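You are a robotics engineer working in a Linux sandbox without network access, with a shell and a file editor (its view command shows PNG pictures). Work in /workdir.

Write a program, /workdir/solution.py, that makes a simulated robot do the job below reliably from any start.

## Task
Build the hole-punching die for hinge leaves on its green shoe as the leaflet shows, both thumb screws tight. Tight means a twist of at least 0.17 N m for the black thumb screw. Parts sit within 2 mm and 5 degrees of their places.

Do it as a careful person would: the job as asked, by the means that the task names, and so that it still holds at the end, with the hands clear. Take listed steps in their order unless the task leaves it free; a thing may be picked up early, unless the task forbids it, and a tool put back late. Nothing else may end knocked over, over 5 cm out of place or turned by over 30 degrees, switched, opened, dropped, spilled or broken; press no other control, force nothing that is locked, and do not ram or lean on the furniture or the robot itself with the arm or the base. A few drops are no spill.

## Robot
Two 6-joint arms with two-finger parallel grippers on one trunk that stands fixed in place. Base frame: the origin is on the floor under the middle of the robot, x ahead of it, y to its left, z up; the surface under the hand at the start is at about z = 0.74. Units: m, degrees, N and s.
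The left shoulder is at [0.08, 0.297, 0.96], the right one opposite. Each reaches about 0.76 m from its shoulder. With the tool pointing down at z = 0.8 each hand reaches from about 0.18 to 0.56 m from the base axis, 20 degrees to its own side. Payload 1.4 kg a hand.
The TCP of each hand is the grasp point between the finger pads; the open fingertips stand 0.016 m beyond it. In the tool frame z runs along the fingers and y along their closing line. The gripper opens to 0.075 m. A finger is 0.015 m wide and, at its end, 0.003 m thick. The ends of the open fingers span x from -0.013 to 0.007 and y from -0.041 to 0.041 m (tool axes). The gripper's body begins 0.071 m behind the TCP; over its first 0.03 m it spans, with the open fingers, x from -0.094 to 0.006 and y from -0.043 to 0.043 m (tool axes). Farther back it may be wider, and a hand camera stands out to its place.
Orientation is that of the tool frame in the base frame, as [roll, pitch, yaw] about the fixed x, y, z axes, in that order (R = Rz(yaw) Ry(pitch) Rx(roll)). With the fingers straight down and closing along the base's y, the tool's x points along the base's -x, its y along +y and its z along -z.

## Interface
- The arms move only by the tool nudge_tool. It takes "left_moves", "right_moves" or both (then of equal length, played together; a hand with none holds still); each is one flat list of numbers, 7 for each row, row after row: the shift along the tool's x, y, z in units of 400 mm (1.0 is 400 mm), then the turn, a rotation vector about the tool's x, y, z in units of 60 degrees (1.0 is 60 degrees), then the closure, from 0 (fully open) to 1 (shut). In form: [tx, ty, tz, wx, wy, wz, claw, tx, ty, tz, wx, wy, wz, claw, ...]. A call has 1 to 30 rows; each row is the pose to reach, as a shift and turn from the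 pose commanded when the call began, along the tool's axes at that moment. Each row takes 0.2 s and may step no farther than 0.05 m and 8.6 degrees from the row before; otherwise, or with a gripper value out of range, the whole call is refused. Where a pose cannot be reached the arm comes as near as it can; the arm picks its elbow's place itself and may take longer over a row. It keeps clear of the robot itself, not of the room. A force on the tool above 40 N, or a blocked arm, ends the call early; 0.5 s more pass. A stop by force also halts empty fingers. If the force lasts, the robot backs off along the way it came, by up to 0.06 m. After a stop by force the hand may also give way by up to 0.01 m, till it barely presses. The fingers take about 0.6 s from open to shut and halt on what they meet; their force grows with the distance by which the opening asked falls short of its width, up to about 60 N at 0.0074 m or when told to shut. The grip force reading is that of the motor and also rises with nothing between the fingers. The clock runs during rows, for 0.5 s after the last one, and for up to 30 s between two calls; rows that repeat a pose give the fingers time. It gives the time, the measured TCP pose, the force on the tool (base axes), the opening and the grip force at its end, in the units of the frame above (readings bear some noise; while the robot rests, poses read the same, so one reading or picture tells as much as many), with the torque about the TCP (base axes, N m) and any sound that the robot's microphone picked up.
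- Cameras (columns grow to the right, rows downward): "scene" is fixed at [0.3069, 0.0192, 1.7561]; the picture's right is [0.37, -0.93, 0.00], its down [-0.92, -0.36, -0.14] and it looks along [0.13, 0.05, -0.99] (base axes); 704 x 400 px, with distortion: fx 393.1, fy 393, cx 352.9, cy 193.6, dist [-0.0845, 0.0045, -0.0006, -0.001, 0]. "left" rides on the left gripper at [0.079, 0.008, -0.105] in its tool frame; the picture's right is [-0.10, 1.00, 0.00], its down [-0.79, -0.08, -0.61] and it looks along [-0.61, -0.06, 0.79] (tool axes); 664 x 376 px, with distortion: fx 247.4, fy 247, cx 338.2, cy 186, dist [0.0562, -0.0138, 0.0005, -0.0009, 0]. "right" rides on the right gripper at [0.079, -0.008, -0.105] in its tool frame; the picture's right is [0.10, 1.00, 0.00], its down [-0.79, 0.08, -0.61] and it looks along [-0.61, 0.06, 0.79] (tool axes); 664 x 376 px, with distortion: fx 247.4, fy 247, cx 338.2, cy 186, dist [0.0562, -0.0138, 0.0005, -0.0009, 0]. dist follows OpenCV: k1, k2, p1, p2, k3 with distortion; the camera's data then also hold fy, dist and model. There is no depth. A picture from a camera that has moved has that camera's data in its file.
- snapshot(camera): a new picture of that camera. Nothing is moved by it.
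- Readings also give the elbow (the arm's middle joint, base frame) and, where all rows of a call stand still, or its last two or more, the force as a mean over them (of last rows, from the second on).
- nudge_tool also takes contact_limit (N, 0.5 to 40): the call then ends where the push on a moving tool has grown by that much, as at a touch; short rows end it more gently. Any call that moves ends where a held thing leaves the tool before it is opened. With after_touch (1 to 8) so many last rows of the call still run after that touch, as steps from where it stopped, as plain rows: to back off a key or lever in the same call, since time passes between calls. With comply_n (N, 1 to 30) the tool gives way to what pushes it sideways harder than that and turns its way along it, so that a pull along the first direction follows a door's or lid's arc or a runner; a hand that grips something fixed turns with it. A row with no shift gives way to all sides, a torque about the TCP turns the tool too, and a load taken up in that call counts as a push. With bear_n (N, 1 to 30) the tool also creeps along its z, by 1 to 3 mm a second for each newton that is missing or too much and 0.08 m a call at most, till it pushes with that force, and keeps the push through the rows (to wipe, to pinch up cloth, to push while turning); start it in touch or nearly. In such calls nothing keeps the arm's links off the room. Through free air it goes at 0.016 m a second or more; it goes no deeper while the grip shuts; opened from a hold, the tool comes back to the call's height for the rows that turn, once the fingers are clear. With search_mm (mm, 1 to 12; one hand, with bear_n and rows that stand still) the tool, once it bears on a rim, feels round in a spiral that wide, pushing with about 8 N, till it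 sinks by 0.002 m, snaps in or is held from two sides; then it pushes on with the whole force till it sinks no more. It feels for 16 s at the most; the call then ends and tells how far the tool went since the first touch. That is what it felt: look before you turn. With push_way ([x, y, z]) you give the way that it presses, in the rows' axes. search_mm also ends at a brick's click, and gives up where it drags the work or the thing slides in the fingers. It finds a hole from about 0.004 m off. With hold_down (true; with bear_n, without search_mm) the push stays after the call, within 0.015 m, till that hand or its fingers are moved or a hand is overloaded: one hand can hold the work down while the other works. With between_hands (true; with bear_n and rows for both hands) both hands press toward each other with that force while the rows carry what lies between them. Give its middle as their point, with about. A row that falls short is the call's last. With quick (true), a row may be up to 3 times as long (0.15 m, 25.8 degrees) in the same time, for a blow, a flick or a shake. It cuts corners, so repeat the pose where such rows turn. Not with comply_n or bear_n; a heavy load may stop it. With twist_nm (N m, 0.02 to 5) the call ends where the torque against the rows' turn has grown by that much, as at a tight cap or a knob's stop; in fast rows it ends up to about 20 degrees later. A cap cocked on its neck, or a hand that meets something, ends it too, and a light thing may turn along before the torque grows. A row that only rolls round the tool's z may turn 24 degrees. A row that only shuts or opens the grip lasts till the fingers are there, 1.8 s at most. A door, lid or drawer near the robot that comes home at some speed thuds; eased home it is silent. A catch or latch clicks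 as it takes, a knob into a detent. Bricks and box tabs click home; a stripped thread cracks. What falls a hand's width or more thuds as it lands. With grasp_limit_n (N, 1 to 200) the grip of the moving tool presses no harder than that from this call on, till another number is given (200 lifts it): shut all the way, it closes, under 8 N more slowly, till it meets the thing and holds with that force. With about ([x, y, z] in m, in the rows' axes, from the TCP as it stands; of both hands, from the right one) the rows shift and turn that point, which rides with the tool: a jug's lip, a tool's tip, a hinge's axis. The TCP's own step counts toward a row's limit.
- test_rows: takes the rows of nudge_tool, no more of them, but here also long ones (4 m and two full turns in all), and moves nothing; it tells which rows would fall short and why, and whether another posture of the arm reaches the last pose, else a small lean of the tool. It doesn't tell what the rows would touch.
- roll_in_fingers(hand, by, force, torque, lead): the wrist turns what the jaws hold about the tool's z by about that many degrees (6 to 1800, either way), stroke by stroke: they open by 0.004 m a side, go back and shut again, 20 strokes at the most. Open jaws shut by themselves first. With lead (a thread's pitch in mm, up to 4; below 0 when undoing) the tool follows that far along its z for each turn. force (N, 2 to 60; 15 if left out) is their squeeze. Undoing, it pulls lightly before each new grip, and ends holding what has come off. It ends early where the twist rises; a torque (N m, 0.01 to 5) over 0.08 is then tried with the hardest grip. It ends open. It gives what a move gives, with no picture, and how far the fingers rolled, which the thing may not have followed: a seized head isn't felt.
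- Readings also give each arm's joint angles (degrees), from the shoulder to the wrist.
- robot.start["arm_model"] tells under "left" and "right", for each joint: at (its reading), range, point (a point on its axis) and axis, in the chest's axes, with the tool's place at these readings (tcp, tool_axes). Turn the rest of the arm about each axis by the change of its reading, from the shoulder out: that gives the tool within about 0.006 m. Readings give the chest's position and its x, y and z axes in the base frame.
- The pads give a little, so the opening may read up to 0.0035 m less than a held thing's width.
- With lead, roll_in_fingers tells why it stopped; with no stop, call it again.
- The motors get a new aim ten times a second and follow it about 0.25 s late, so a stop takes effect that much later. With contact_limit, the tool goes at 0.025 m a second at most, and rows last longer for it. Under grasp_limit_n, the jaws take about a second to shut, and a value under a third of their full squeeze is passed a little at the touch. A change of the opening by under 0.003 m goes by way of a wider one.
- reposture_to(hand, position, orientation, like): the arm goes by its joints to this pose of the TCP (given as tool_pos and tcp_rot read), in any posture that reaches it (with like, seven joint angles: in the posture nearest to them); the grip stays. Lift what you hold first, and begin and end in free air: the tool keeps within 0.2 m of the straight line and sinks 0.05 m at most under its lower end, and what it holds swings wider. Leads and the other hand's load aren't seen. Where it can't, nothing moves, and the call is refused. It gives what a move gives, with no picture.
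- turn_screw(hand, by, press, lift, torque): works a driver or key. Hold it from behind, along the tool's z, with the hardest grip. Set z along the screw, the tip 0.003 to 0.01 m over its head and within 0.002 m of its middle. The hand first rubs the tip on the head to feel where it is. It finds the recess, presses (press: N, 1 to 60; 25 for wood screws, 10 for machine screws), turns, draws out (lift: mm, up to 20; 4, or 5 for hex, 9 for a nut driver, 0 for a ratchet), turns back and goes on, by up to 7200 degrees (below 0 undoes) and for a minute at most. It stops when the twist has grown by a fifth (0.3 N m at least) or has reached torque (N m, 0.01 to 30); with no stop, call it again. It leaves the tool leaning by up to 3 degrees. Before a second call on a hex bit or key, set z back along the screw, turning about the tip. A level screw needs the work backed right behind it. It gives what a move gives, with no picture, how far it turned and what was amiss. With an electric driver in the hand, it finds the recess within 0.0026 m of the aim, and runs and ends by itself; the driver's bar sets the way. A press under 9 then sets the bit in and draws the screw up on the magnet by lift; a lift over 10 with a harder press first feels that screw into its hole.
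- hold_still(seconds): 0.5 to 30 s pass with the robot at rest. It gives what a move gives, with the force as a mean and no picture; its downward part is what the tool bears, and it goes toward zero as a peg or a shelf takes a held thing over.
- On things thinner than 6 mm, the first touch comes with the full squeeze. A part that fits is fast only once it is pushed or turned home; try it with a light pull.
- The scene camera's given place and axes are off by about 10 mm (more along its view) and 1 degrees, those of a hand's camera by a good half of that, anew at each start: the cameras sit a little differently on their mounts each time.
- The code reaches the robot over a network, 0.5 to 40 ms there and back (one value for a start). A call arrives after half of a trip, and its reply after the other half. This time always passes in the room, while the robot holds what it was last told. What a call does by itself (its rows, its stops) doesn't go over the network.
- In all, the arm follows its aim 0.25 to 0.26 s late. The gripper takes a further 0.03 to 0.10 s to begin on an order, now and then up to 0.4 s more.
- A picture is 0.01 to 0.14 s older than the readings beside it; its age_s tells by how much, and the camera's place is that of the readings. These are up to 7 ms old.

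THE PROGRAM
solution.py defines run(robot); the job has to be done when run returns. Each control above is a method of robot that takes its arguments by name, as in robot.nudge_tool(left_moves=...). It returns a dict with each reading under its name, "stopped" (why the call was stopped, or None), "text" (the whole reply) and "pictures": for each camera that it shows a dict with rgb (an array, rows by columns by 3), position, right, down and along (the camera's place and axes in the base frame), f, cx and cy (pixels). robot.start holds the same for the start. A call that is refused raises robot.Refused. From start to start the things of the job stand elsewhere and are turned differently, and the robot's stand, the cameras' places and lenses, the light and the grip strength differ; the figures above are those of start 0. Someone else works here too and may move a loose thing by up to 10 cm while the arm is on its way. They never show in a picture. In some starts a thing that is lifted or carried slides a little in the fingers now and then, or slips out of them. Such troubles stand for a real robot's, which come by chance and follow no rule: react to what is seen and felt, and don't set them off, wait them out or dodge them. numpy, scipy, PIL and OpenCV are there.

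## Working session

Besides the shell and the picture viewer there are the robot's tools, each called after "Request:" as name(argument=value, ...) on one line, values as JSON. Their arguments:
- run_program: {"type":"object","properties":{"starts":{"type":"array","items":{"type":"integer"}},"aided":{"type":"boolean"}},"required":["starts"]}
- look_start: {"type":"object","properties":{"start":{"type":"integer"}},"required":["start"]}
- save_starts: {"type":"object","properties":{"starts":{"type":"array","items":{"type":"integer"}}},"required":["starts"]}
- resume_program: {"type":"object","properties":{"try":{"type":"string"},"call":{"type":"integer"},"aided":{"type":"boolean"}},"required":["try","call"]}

Start 0 reads:
t: 0.0
left_tool_pos: [0.3048, 0.2528, 1.0191]
left_tcp_rot: [-179.9, 0.4, 179.9]
left_wrist_force: [-0.2, -0.3, -0.5]
left_torque: [0.0, 0.03, 0.0]
left_grip_width: 0.0749
left_grasp_force: 0.2
left_joint angles: [9.3, 4.6, 0.0, 90.8, 84.1, 90.0, 9.2]
left_elbow: [0.0989, 0.2934, 1.2237]
right_tool_pos: [0.2694, -0.0481, 0.9601]
right_tcp_rot: [-179.9, 0.7, -179.3]
right_wrist_force: [-0.5, 0.0, -0.6]
right_torque: [-0.03, 0.01, -0.01]
right_grip_width: 0.075
right_grasp_force: 0.0
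right_joint angles: [45.1, 18.5, 0.0, 87.4, 73.7, 90.5, 44.4]
right_elbow: [0.1331, -0.2252, 1.212]
chest position: [0.0001, 0.0, 0.96]
chest axes: [[1.0, -0.0002, 0.0], [0.0002, 1.0, 0.0], [0.0, 0.0, 1.0]]
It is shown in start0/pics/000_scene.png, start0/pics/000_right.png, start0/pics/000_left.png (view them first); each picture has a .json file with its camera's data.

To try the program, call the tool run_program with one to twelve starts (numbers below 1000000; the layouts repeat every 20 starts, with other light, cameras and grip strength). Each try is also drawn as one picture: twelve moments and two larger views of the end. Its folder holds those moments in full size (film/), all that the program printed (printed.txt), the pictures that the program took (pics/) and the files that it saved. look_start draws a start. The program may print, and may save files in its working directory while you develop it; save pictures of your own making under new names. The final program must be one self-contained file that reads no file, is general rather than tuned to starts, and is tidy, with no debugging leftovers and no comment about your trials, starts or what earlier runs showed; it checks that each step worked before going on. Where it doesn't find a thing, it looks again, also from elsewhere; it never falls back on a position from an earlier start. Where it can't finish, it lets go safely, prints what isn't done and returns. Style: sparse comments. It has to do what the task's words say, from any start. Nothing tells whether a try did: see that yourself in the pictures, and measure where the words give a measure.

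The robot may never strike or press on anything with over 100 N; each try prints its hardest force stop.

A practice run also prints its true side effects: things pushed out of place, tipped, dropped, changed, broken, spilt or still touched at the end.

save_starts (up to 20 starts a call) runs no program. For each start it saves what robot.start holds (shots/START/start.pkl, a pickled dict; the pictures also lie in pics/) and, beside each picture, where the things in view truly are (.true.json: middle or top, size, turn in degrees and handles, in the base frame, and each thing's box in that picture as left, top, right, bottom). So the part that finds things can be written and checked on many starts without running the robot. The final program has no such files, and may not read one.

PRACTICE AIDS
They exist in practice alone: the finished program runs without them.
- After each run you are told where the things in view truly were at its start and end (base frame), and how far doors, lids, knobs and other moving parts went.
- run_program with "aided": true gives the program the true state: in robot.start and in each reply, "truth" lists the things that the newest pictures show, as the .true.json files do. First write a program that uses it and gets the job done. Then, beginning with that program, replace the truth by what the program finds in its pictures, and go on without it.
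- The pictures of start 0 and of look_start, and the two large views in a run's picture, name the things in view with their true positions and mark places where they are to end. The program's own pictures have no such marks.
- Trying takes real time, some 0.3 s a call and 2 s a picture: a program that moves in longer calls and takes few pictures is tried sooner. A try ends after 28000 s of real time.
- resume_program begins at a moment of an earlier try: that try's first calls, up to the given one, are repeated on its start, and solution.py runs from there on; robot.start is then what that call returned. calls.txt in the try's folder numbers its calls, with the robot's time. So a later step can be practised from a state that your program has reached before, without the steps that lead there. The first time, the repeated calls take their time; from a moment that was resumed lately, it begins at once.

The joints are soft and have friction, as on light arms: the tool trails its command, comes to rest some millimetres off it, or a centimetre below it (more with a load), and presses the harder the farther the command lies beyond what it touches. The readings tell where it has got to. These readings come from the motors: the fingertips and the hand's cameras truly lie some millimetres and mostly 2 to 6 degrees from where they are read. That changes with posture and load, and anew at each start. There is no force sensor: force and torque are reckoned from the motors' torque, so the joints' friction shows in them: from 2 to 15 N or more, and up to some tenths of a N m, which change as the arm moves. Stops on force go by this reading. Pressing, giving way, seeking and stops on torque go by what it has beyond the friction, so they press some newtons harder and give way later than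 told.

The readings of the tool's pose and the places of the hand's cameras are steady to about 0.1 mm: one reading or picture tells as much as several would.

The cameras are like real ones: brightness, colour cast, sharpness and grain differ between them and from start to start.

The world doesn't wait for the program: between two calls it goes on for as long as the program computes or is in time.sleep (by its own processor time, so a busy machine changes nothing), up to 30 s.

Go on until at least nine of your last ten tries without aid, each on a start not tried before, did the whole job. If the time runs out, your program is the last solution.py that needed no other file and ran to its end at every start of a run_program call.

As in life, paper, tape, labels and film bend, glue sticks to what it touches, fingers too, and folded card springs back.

```bash
cd /workdir; ls -laR . | head -60; cat start0/pics/*.json; nproc; python3 -V
```

```text
.:
total 16
drwxr-xr-x  4 agent agent 4096 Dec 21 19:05 .
drwxr-xr-x 22 root  root  4096 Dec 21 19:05 ..
drwxr-xr-x  2 agent agent 4096 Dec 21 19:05 pics
drwxr-xr-x  3 agent agent 4096 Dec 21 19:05 start0

./pics:
total 8
drwxr-xr-x 2 agent agent 4096 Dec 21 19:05 .
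drwxr-xr-x 4 agent agent 4096 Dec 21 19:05 ..

./start0:
total 12
drwxr-xr-x 3 agent agent 4096 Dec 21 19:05 .
drwxr-xr-x 4 agent agent 4096 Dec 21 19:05 ..
drwxr-xr-x 2 agent agent 4096 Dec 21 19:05 pics

./start0/pics:
total 1044
drwxr-xr-x 2 agent agent   4096 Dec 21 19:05 .
drwxr-xr-x 3 agent agent   4096 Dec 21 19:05 ..
-rw-r--r-- 1 agent agent    275 Jan  1  1970 000_left.json
-rw-r--r-- 1 agent agent 340701 Jan  1  1970 000_left.png
-rw-r--r-- 1 agent agent    276 Jan  1  1970 000_right.json
-rw-r--r-- 1 agent agent 311884 Jan  1  1970 000_right.png
-rw-r--r-- 1 agent agent    272 Jan  1  1970 000_scene.json
-rw-r--r-- 1 agent agent 387278 Jan  1  1970 000_scene.png
{"position": [0.2243, 0.2606, 1.123], "right": [0.0994, 0.995, -0.0002], "down": [0.7821, -0.078, 0.6182], "along": [0.6151, -0.0616, -0.786], "f": 247.4, "cx": 338.2, "cy": 186.0, "fy": 247.0, "dist": [0.0562, -0.0138, 0.0005, -0.0009, 0], "model": "radial", "age_s": 0.024}{"position": [0.1901, -0.057, 1.0639], "right": [-0.109, 0.994, -0.0018], "down": [0.7787, 0.0866, 0.6213], "along": [0.6178, 0.0663, -0.7836], "f": 247.4, "cx": 338.2, "cy": 186.0, "fy": 247.0, "dist": [0.0562, -0.0138, 0.0005, -0.0009, 0], "model": "radial", "age_s": 0.051}{"position": [0.3069, 0.0192, 1.7561], "right": [0.3676, -0.93, 0.0], "down": [-0.9207, -0.364, -0.1408], "along": [0.1309, 0.0518, -0.99], "f": 393.1, "cx": 352.9, "cy": 193.6, "fy": 393.0, "dist": [-0.0845, 0.0045, -0.0006, -0.001, 0], "model": "radial", "age_s": 0.029}2
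Python 3.13.15
```

View /workdir/start0/pics/000_scene.png

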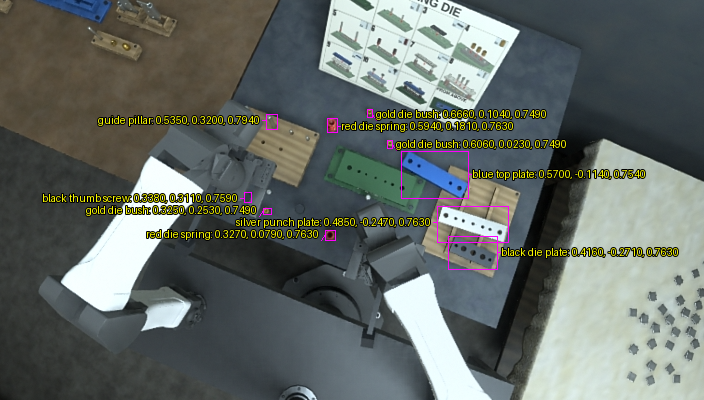

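View /workdir/start0/pics/000_right.png

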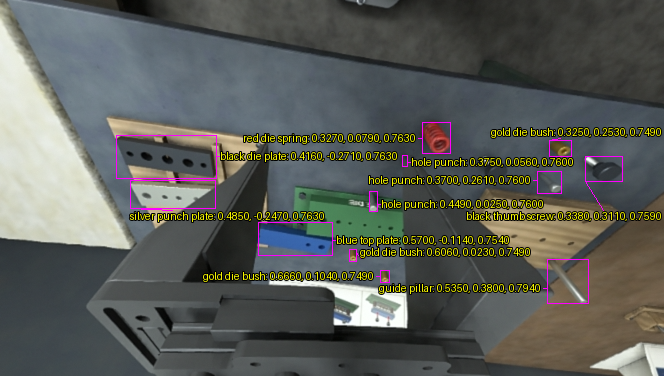

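View /workdir/start0/pics/000_left.png

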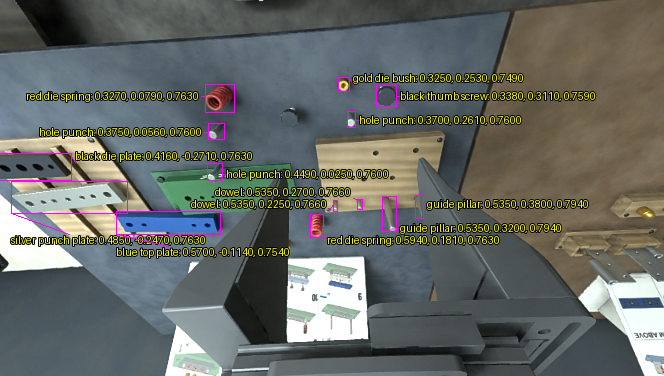

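Request:
save_starts(starts=[0,1,2,3,4,5,6,7,8,9,10,11,12,13,14,15,16,17,18,19])

```text
shots/0: start.pkl, pics/000_scene.true.json, pics/000_right.true.json, pics/000_left.true.json
shots/1: start.pkl, pics/000_scene.true.json, pics/000_right.true.json, pics/000_left.true.json
shots/2: start.pkl, pics/000_scene.true.json, pics/000_right.true.json, pics/000_left.true.json
shots/3: start.pkl, pics/000_scene.true.json, pics/000_right.true.json, pics/000_left.true.json
shots/4: start.pkl, pics/000_scene.true.json, pics/000_right.true.json, pics/000_left.true.json
shots/5: start.pkl, pics/000_scene.true.json, pics/000_right.true.json, pics/000_left.true.json
shots/6: start.pkl, pics/000_scene.true.json, pics/000_right.true.json, pics/000_left.true.json
shots/7: start.pkl, pics/000_scene.true.json, pics/000_right.true.json, pics/000_left.true.json
shots/8: start.pkl, pics/000_scene.true.json, pics/000_right.true.json, pics/000_left.true.json
shots/9: start.pkl, pics/000_scene.true.json, pics/000_right.true.json, pics/000_left.true.json
shots/10: start.pkl, pics/000_scene.true.json, pics/000_right.true.json, pics/000_left.true.json
shots/11: start.pkl, pics/000_scene.true.json, pics/000_right.true.json, pics/000_left.true.json
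shots/12: start.pkl, pics/000_scene.true.json, pics/000_right.true.json, pics/000_left.true.json
shots/13: start.pkl, pics/000_scene.true.json, pics/000_right.true.json, pics/000_left.true.json
shots/14: start.pkl, pics/000_scene.true.json, pics/000_right.true.json, pics/000_left.true.json
shots/15: start.pkl, pics/000_scene.true.json, pics/000_right.true.json, pics/000_left.true.json
shots/16: start.pkl, pics/000_scene.true.json, pics/000_right.true.json, pics/000_left.true.json
shots/17: start.pkl, pics/000_scene.true.json, pics/000_right.true.json, pics/000_left.true.json
shots/18: start.pkl, pics/000_scene.true.json, pics/000_right.true.json, pics/000_left.true.json
shots/19: start.pkl, pics/000_scene.true.json, pics/000_right.true.json, pics/000_left.true.json
```

```bash
cd /workdir; ls -la shots/0 shots/0/pics; cat shots/0/pics/000_scene.true.json; echo; python3 -c "
import pickle
s=pickle.load(open('shots/0/start.pkl','rb'))
for k,v in s.items():
    if k=='pictures':
        for c,p in v.items(): print(c,{a:(b if a!='rgb' else b.shape) for a,b in p.items()})
    else: print(k,':',v)
"; pip list 2>/dev/null
```

```text
shots/0:
total 2308
drwxr-xr-x  3 agent agent    4096 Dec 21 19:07 .
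drwxr-xr-x 22 agent agent    4096 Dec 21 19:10 ..
drwxr-xr-x  2 agent agent    4096 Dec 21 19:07 pics
-rw-r--r--  1 agent agent 2347744 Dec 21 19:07 start.pkl

shots/0/pics:
total 1020
drwxr-xr-x 2 agent agent   4096 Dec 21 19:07 .
drwxr-xr-x 3 agent agent   4096 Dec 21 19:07 ..
-rw-r--r-- 1 agent agent    275 Jan  1  1970 000_left.json
-rw-r--r-- 1 agent agent 326905 Jan  1  1970 000_left.png
-rw-r--r-- 1 agent agent   2727 Jan  1  1970 000_left.true.json
-rw-r--r-- 1 agent agent    276 Jan  1  1970 000_right.json
-rw-r--r-- 1 agent agent 302371 Jan  1  1970 000_right.png
-rw-r--r-- 1 agent agent   2675 Jan  1  1970 000_right.true.json
-rw-r--r-- 1 agent agent    272 Jan  1  1970 000_scene.json
-rw-r--r-- 1 agent agent 380648 Jan  1  1970 000_scene.png
-rw-r--r-- 1 agent agent   2617 Jan  1  1970 000_scene.true.json
{"time_s": 0.0, "things": [{"name": "guide pillar", "centre": [0.535, 0.38, 0.794], "size": [0.012, 0.012, 0.092], "yaw": -90.0, "tilt": 0, "foot_top_z": [0.748, 0.84]}, {"name": "dowel", "centre": [0.535, 0.27, 0.766], "size": [0.008, 0.008, 0.036], "yaw": -90.0, "tilt": 0, "foot_top_z": [0.748, 0.784]}, {"name": "red die spring", "centre": [0.327, 0.079, 0.763], "size": [0.023, 0.023, 0.046], "yaw": 47.0, "tilt": 0, "foot_top_z": [0.74, 0.786], "box": [325, 230, 335, 240]}, {"name": "guide pillar", "centre": [0.535, 0.32, 0.794], "size": [0.012, 0.012, 0.092], "yaw": -90.0, "tilt": 0, "foot_top_z": [0.748, 0.84], "box": [266, 114, 277, 129]}, {"name": "dowel", "centre": [0.535, 0.225, 0.766], "size": [0.008, 0.008, 0.036], "yaw": -90.0, "tilt": 0, "foot_top_z": [0.748, 0.784]}, {"name": "red die spring", "centre": [0.594, 0.181, 0.763], "size": [0.023, 0.023, 0.046], "yaw": 21.0, "tilt": 0, "foot_top_z": [0.74, 0.786], "box": [327, 118, 337, 132]}, {"name":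 "black die plate", "centre": [0.416, -0.271, 0.763], "size": [0.114, 0.04, 0.01], "yaw": -92.0, "tilt": 0, "foot_top_z": [0.758, 0.768], "box": [448, 236, 497, 269]}, {"name": "gold die bush", "centre": [0.325, 0.253, 0.749], "size": [0.014, 0.014, 0.019], "yaw": 68.0, "tilt": 0, "foot_top_z": [0.74, 0.759], "box": [263, 208, 271, 214]}, {"name": "hole punch", "centre": [0.37, 0.261, 0.76], "size": [0.012, 0.012, 0.041], "yaw": 102.0, "tilt": 0, "foot_top_z": [0.74, 0.781]}, {"name": "gold die bush", "centre": [0.606, 0.023, 0.749], "size": [0.014, 0.014, 0.019], "yaw": 16.0, "tilt": 0, "foot_top_z": [0.74, 0.759], "box": [387, 140, 392, 148]}, {"name": "hole punch", "centre": [0.449, 0.025, 0.76], "size": [0.012, 0.012, 0.041], "yaw": -137.0, "tilt": 0, "foot_top_z": [0.74, 0.781]}, {"name": "gold die bush", "centre": [0.666, 0.104, 0.749], "size": [0.014, 0.014, 0.019], "yaw": -34.0, "tilt": 0, "foot_top_z": [0.74, 0.759], "box": [367, 109, 372, 117]}, {"name": "hole punch", "centre": [0.375, 0.056, 0.76], "size": [0.012, 0.012, 0.041], "yaw": 165.0, "tilt": 0, "foot_top_z": [0.74, 0.781]}, {"name": "silver punch plate", "centre": [0.485, -0.247, 0.763], "size": [0.174, 0.042, 0.01], "yaw": -86.0, "tilt": 0, "foot_top_z": [0.758, 0.768], "box": [437, 206, 508, 242]}, {"name": "blue top plate", "centre": [0.57, -0.114, 0.754], "size": [0.174, 0.042, 0.015], "yaw": -99.0, "tilt": 2, "foot_top_z": [0.743, 0.765], "box": [401, 151, 468, 198]}, {"name": "black thumb screw", "centre": [0.338, 0.311, 0.759], "size": [0.025, 0.025, 0.039], "yaw": 18.0, "tilt": 0, "foot_top_z": [0.74, 0.779], "box": [244, 192, 251, 202]}]}
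stopped : None
text : t: 0.0
left_tool_pos: [0.3048, 0.2528, 1.0191]
left_tcp_rot: [-179.9, 0.4, 179.9]
left_wrist_force: [-0.2, -0.3, -0.5]
left_torque: [0.0, 0.03, 0.0]
left_grip_width: 0.0749
left_grasp_force: 0.2
left_joint angles: [9.3, 4.6, 0.0, 90.8, 84.1, 90.0, 9.2]
left_elbow: [0.0989, 0.2934, 1.2237]
right_tool_pos: [0.2694, -0.0481, 0.9601]
right_tcp_rot: [-179.9, 0.7, -179.3]
right_wrist_force: [-0.5, 0.0, -0.6]
right_torque: [-0.03, 0.01, -0.01]
right_grip_width: 0.075
right_grasp_force: 0.0
right_joint angles: [45.1, 18.5, 0.0, 87.4, 73.7, 90.5, 44.4]
right_elbow: [0.1331, -0.2252, 1.212]
chest position: [0.0001, 0.0, 0.96]
chest axes: [[1.0, -0.0002, 0.0], [0.0002, 1.0, 0.0], [0.0, 0.0, 1.0]]
t : 0.0
left_tool_pos : [0.3048, 0.2528, 1.0191]
left_tcp_rot : [-179.9, 0.4, 179.9]
left_wrist_force : [-0.2, -0.3, -0.5]
left_torque : [0.0, 0.03, 0.0]
left_grip_width : 0.0749
left_grasp_force : 0.2
left_joint angles : [9.3, 4.6, 0.0, 90.8, 84.1, 90.0, 9.2]
left_elbow : [0.0989, 0.2934, 1.2237]
right_tool_pos : [0.2694, -0.0481, 0.9601]
right_tcp_rot : [-179.9, 0.7, -179.3]
right_wrist_force : [-0.5, 0.0, -0.6]
right_torque : [-0.03, 0.01, -0.01]
right_grip_width : 0.075
right_grasp_force : 0.0
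right_joint angles : [45.1, 18.5, 0.0, 87.4, 73.7, 90.5, 44.4]
right_elbow : [0.1331, -0.2252, 1.212]
chest position : [0.0001, 0.0, 0.96]
chest axes : [[1.0, -0.0002, 0.0], [0.0002, 1.0, 0.0], [0.0, 0.0, 1.0]]
scene {'position': array([0.3069, 0.0192, 1.7561]), 'right': array([ 0.3676, -0.93  ,  0.    ]), 'down': array([-0.9207, -0.364 , -0.1408]), 'along': array([ 0.1309,  0.0518, -0.99  ]), 'f': 393.1, 'cx': 352.9, 'cy': 193.6, 'fy': 393.0, 'dist': array([-0.0845,  0.0045, -0.0006, -0.001 ,  0.    ]), 'model': 'radial', 'age_s': 0.029, 'rgb': (400, 704, 3)}
right {'position': array([ 0.1901, -0.057 ,  1.0639]), 'right': array([-0.109 ,  0.994 , -0.0018]), 'down': array([0.7787, 0.0866, 0.6213]), 'along': array([ 0.6178,  0.0663, -0.7836]), 'f': 247.4, 'cx': 338.2, 'cy': 186.0, 'fy': 247.0, 'dist': array([ 0.0562, -0.0138,  0.0005, -0.0009,  0.    ]), 'model': 'radial', 'age_s': 0.051, 'rgb': (376, 664, 3)}
left {'position': array([0.2243, 0.2606, 1.123 ]), 'right': array([ 9.94e-02,  9.95e-01, -2.00e-04]), 'down': array([ 0.7821, -0.078 ,  0.6182]), 'along': array([ 0.6151, -0.0616, -0.786 ]), 'f': 247.4, 'cx': 338.2, 'cy': 186.0, 'fy': 247.0, 'dist': array([ 0.0562, -0.0138,  0.0005, -0.0009,  0.    ]), 'model': 'radial', 'age_s': 0.024, 'rgb': (376, 664, 3)}
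arm_model : {'left': {'at': [9.27, 4.64, 0.0, 90.79, 84.13, 89.97, 9.17], 'range': [[-148.0, 173.0], [-88.0, 118.0], [0.0, 0.0], [2.0, 175.0], [-88.0, 88.0], [2.0, 178.0], [-118.0, 118.0]], 'point': [[0.06, 0.3, -0.0409], [0.0797, 0.2968, 0.0], [0.0797, 0.2968, 0.0], [0.1008, 0.2933, 0.2631], [0.3471, 0.2531, 0.2997], [0.3867, 0.2467, 0.226], [0.3479, 0.253, 0.1904]], 'axis': [[0.0, 0.0, -1.0], [0.1611, 0.9869, 0.0], [0.0, 0.0, 0.0], [0.1611, 0.9869, 0.0], [0.1611, 0.9869, 0.0], [0.9869, -0.1611, 0.0078], [-0.0076, 0.0017, 1.0]], 'slides': [False, False, False, False, False, False, False], 'tcp': [0.3049, 0.2528, 0.0591], 'tool_axes': [[-1.0, 0.0018, -0.0076], [0.0018, 1.0, -0.0017], [0.0076, -0.0017, -1.0]]}, 'right': {'at': [45.13, 18.51, 0.0, 87.43, 73.65, 90.52, 44.45], 'range': [[-148.0, 173.0], [-88.0, 118.0], [0.0, 0.0], [2.0, 175.0], [-88.0, 88.0], [2.0, 178.0], [-118.0, 118.0]], 'point': [[0.06, -0.3, -0.0409], [0.0741, -0.2858, 0.0], [0.0741, -0.2858, 0.0], [0.1332, -0.2264, 0.2503], [0.311, -0.0477, 0.2408], [0.3393, -0.0194, 0.167], [0.3118, -0.0474, 0.1315]], 'axis': [[0.0, 0.0, 1.0], [-0.7088, 0.7054, 0.0], [0.0, 0.0, 0.0], [-0.7088, 0.7054, 0.0], [-0.7088, 0.7054, 0.0], [-0.7054, -0.7088, -0.0071], [0.0114, -0.0013, -0.9999]], 'slides': [False, False, False, False, False, False, False], 'tcp': [0.2693, -0.0481, 0.0], 'tool_axes': [[-0.9999, -0.012, -0.0114], [-0.012, 0.9999, -0.0015], [0.0114, -0.0013, -0.9999]]}}
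```

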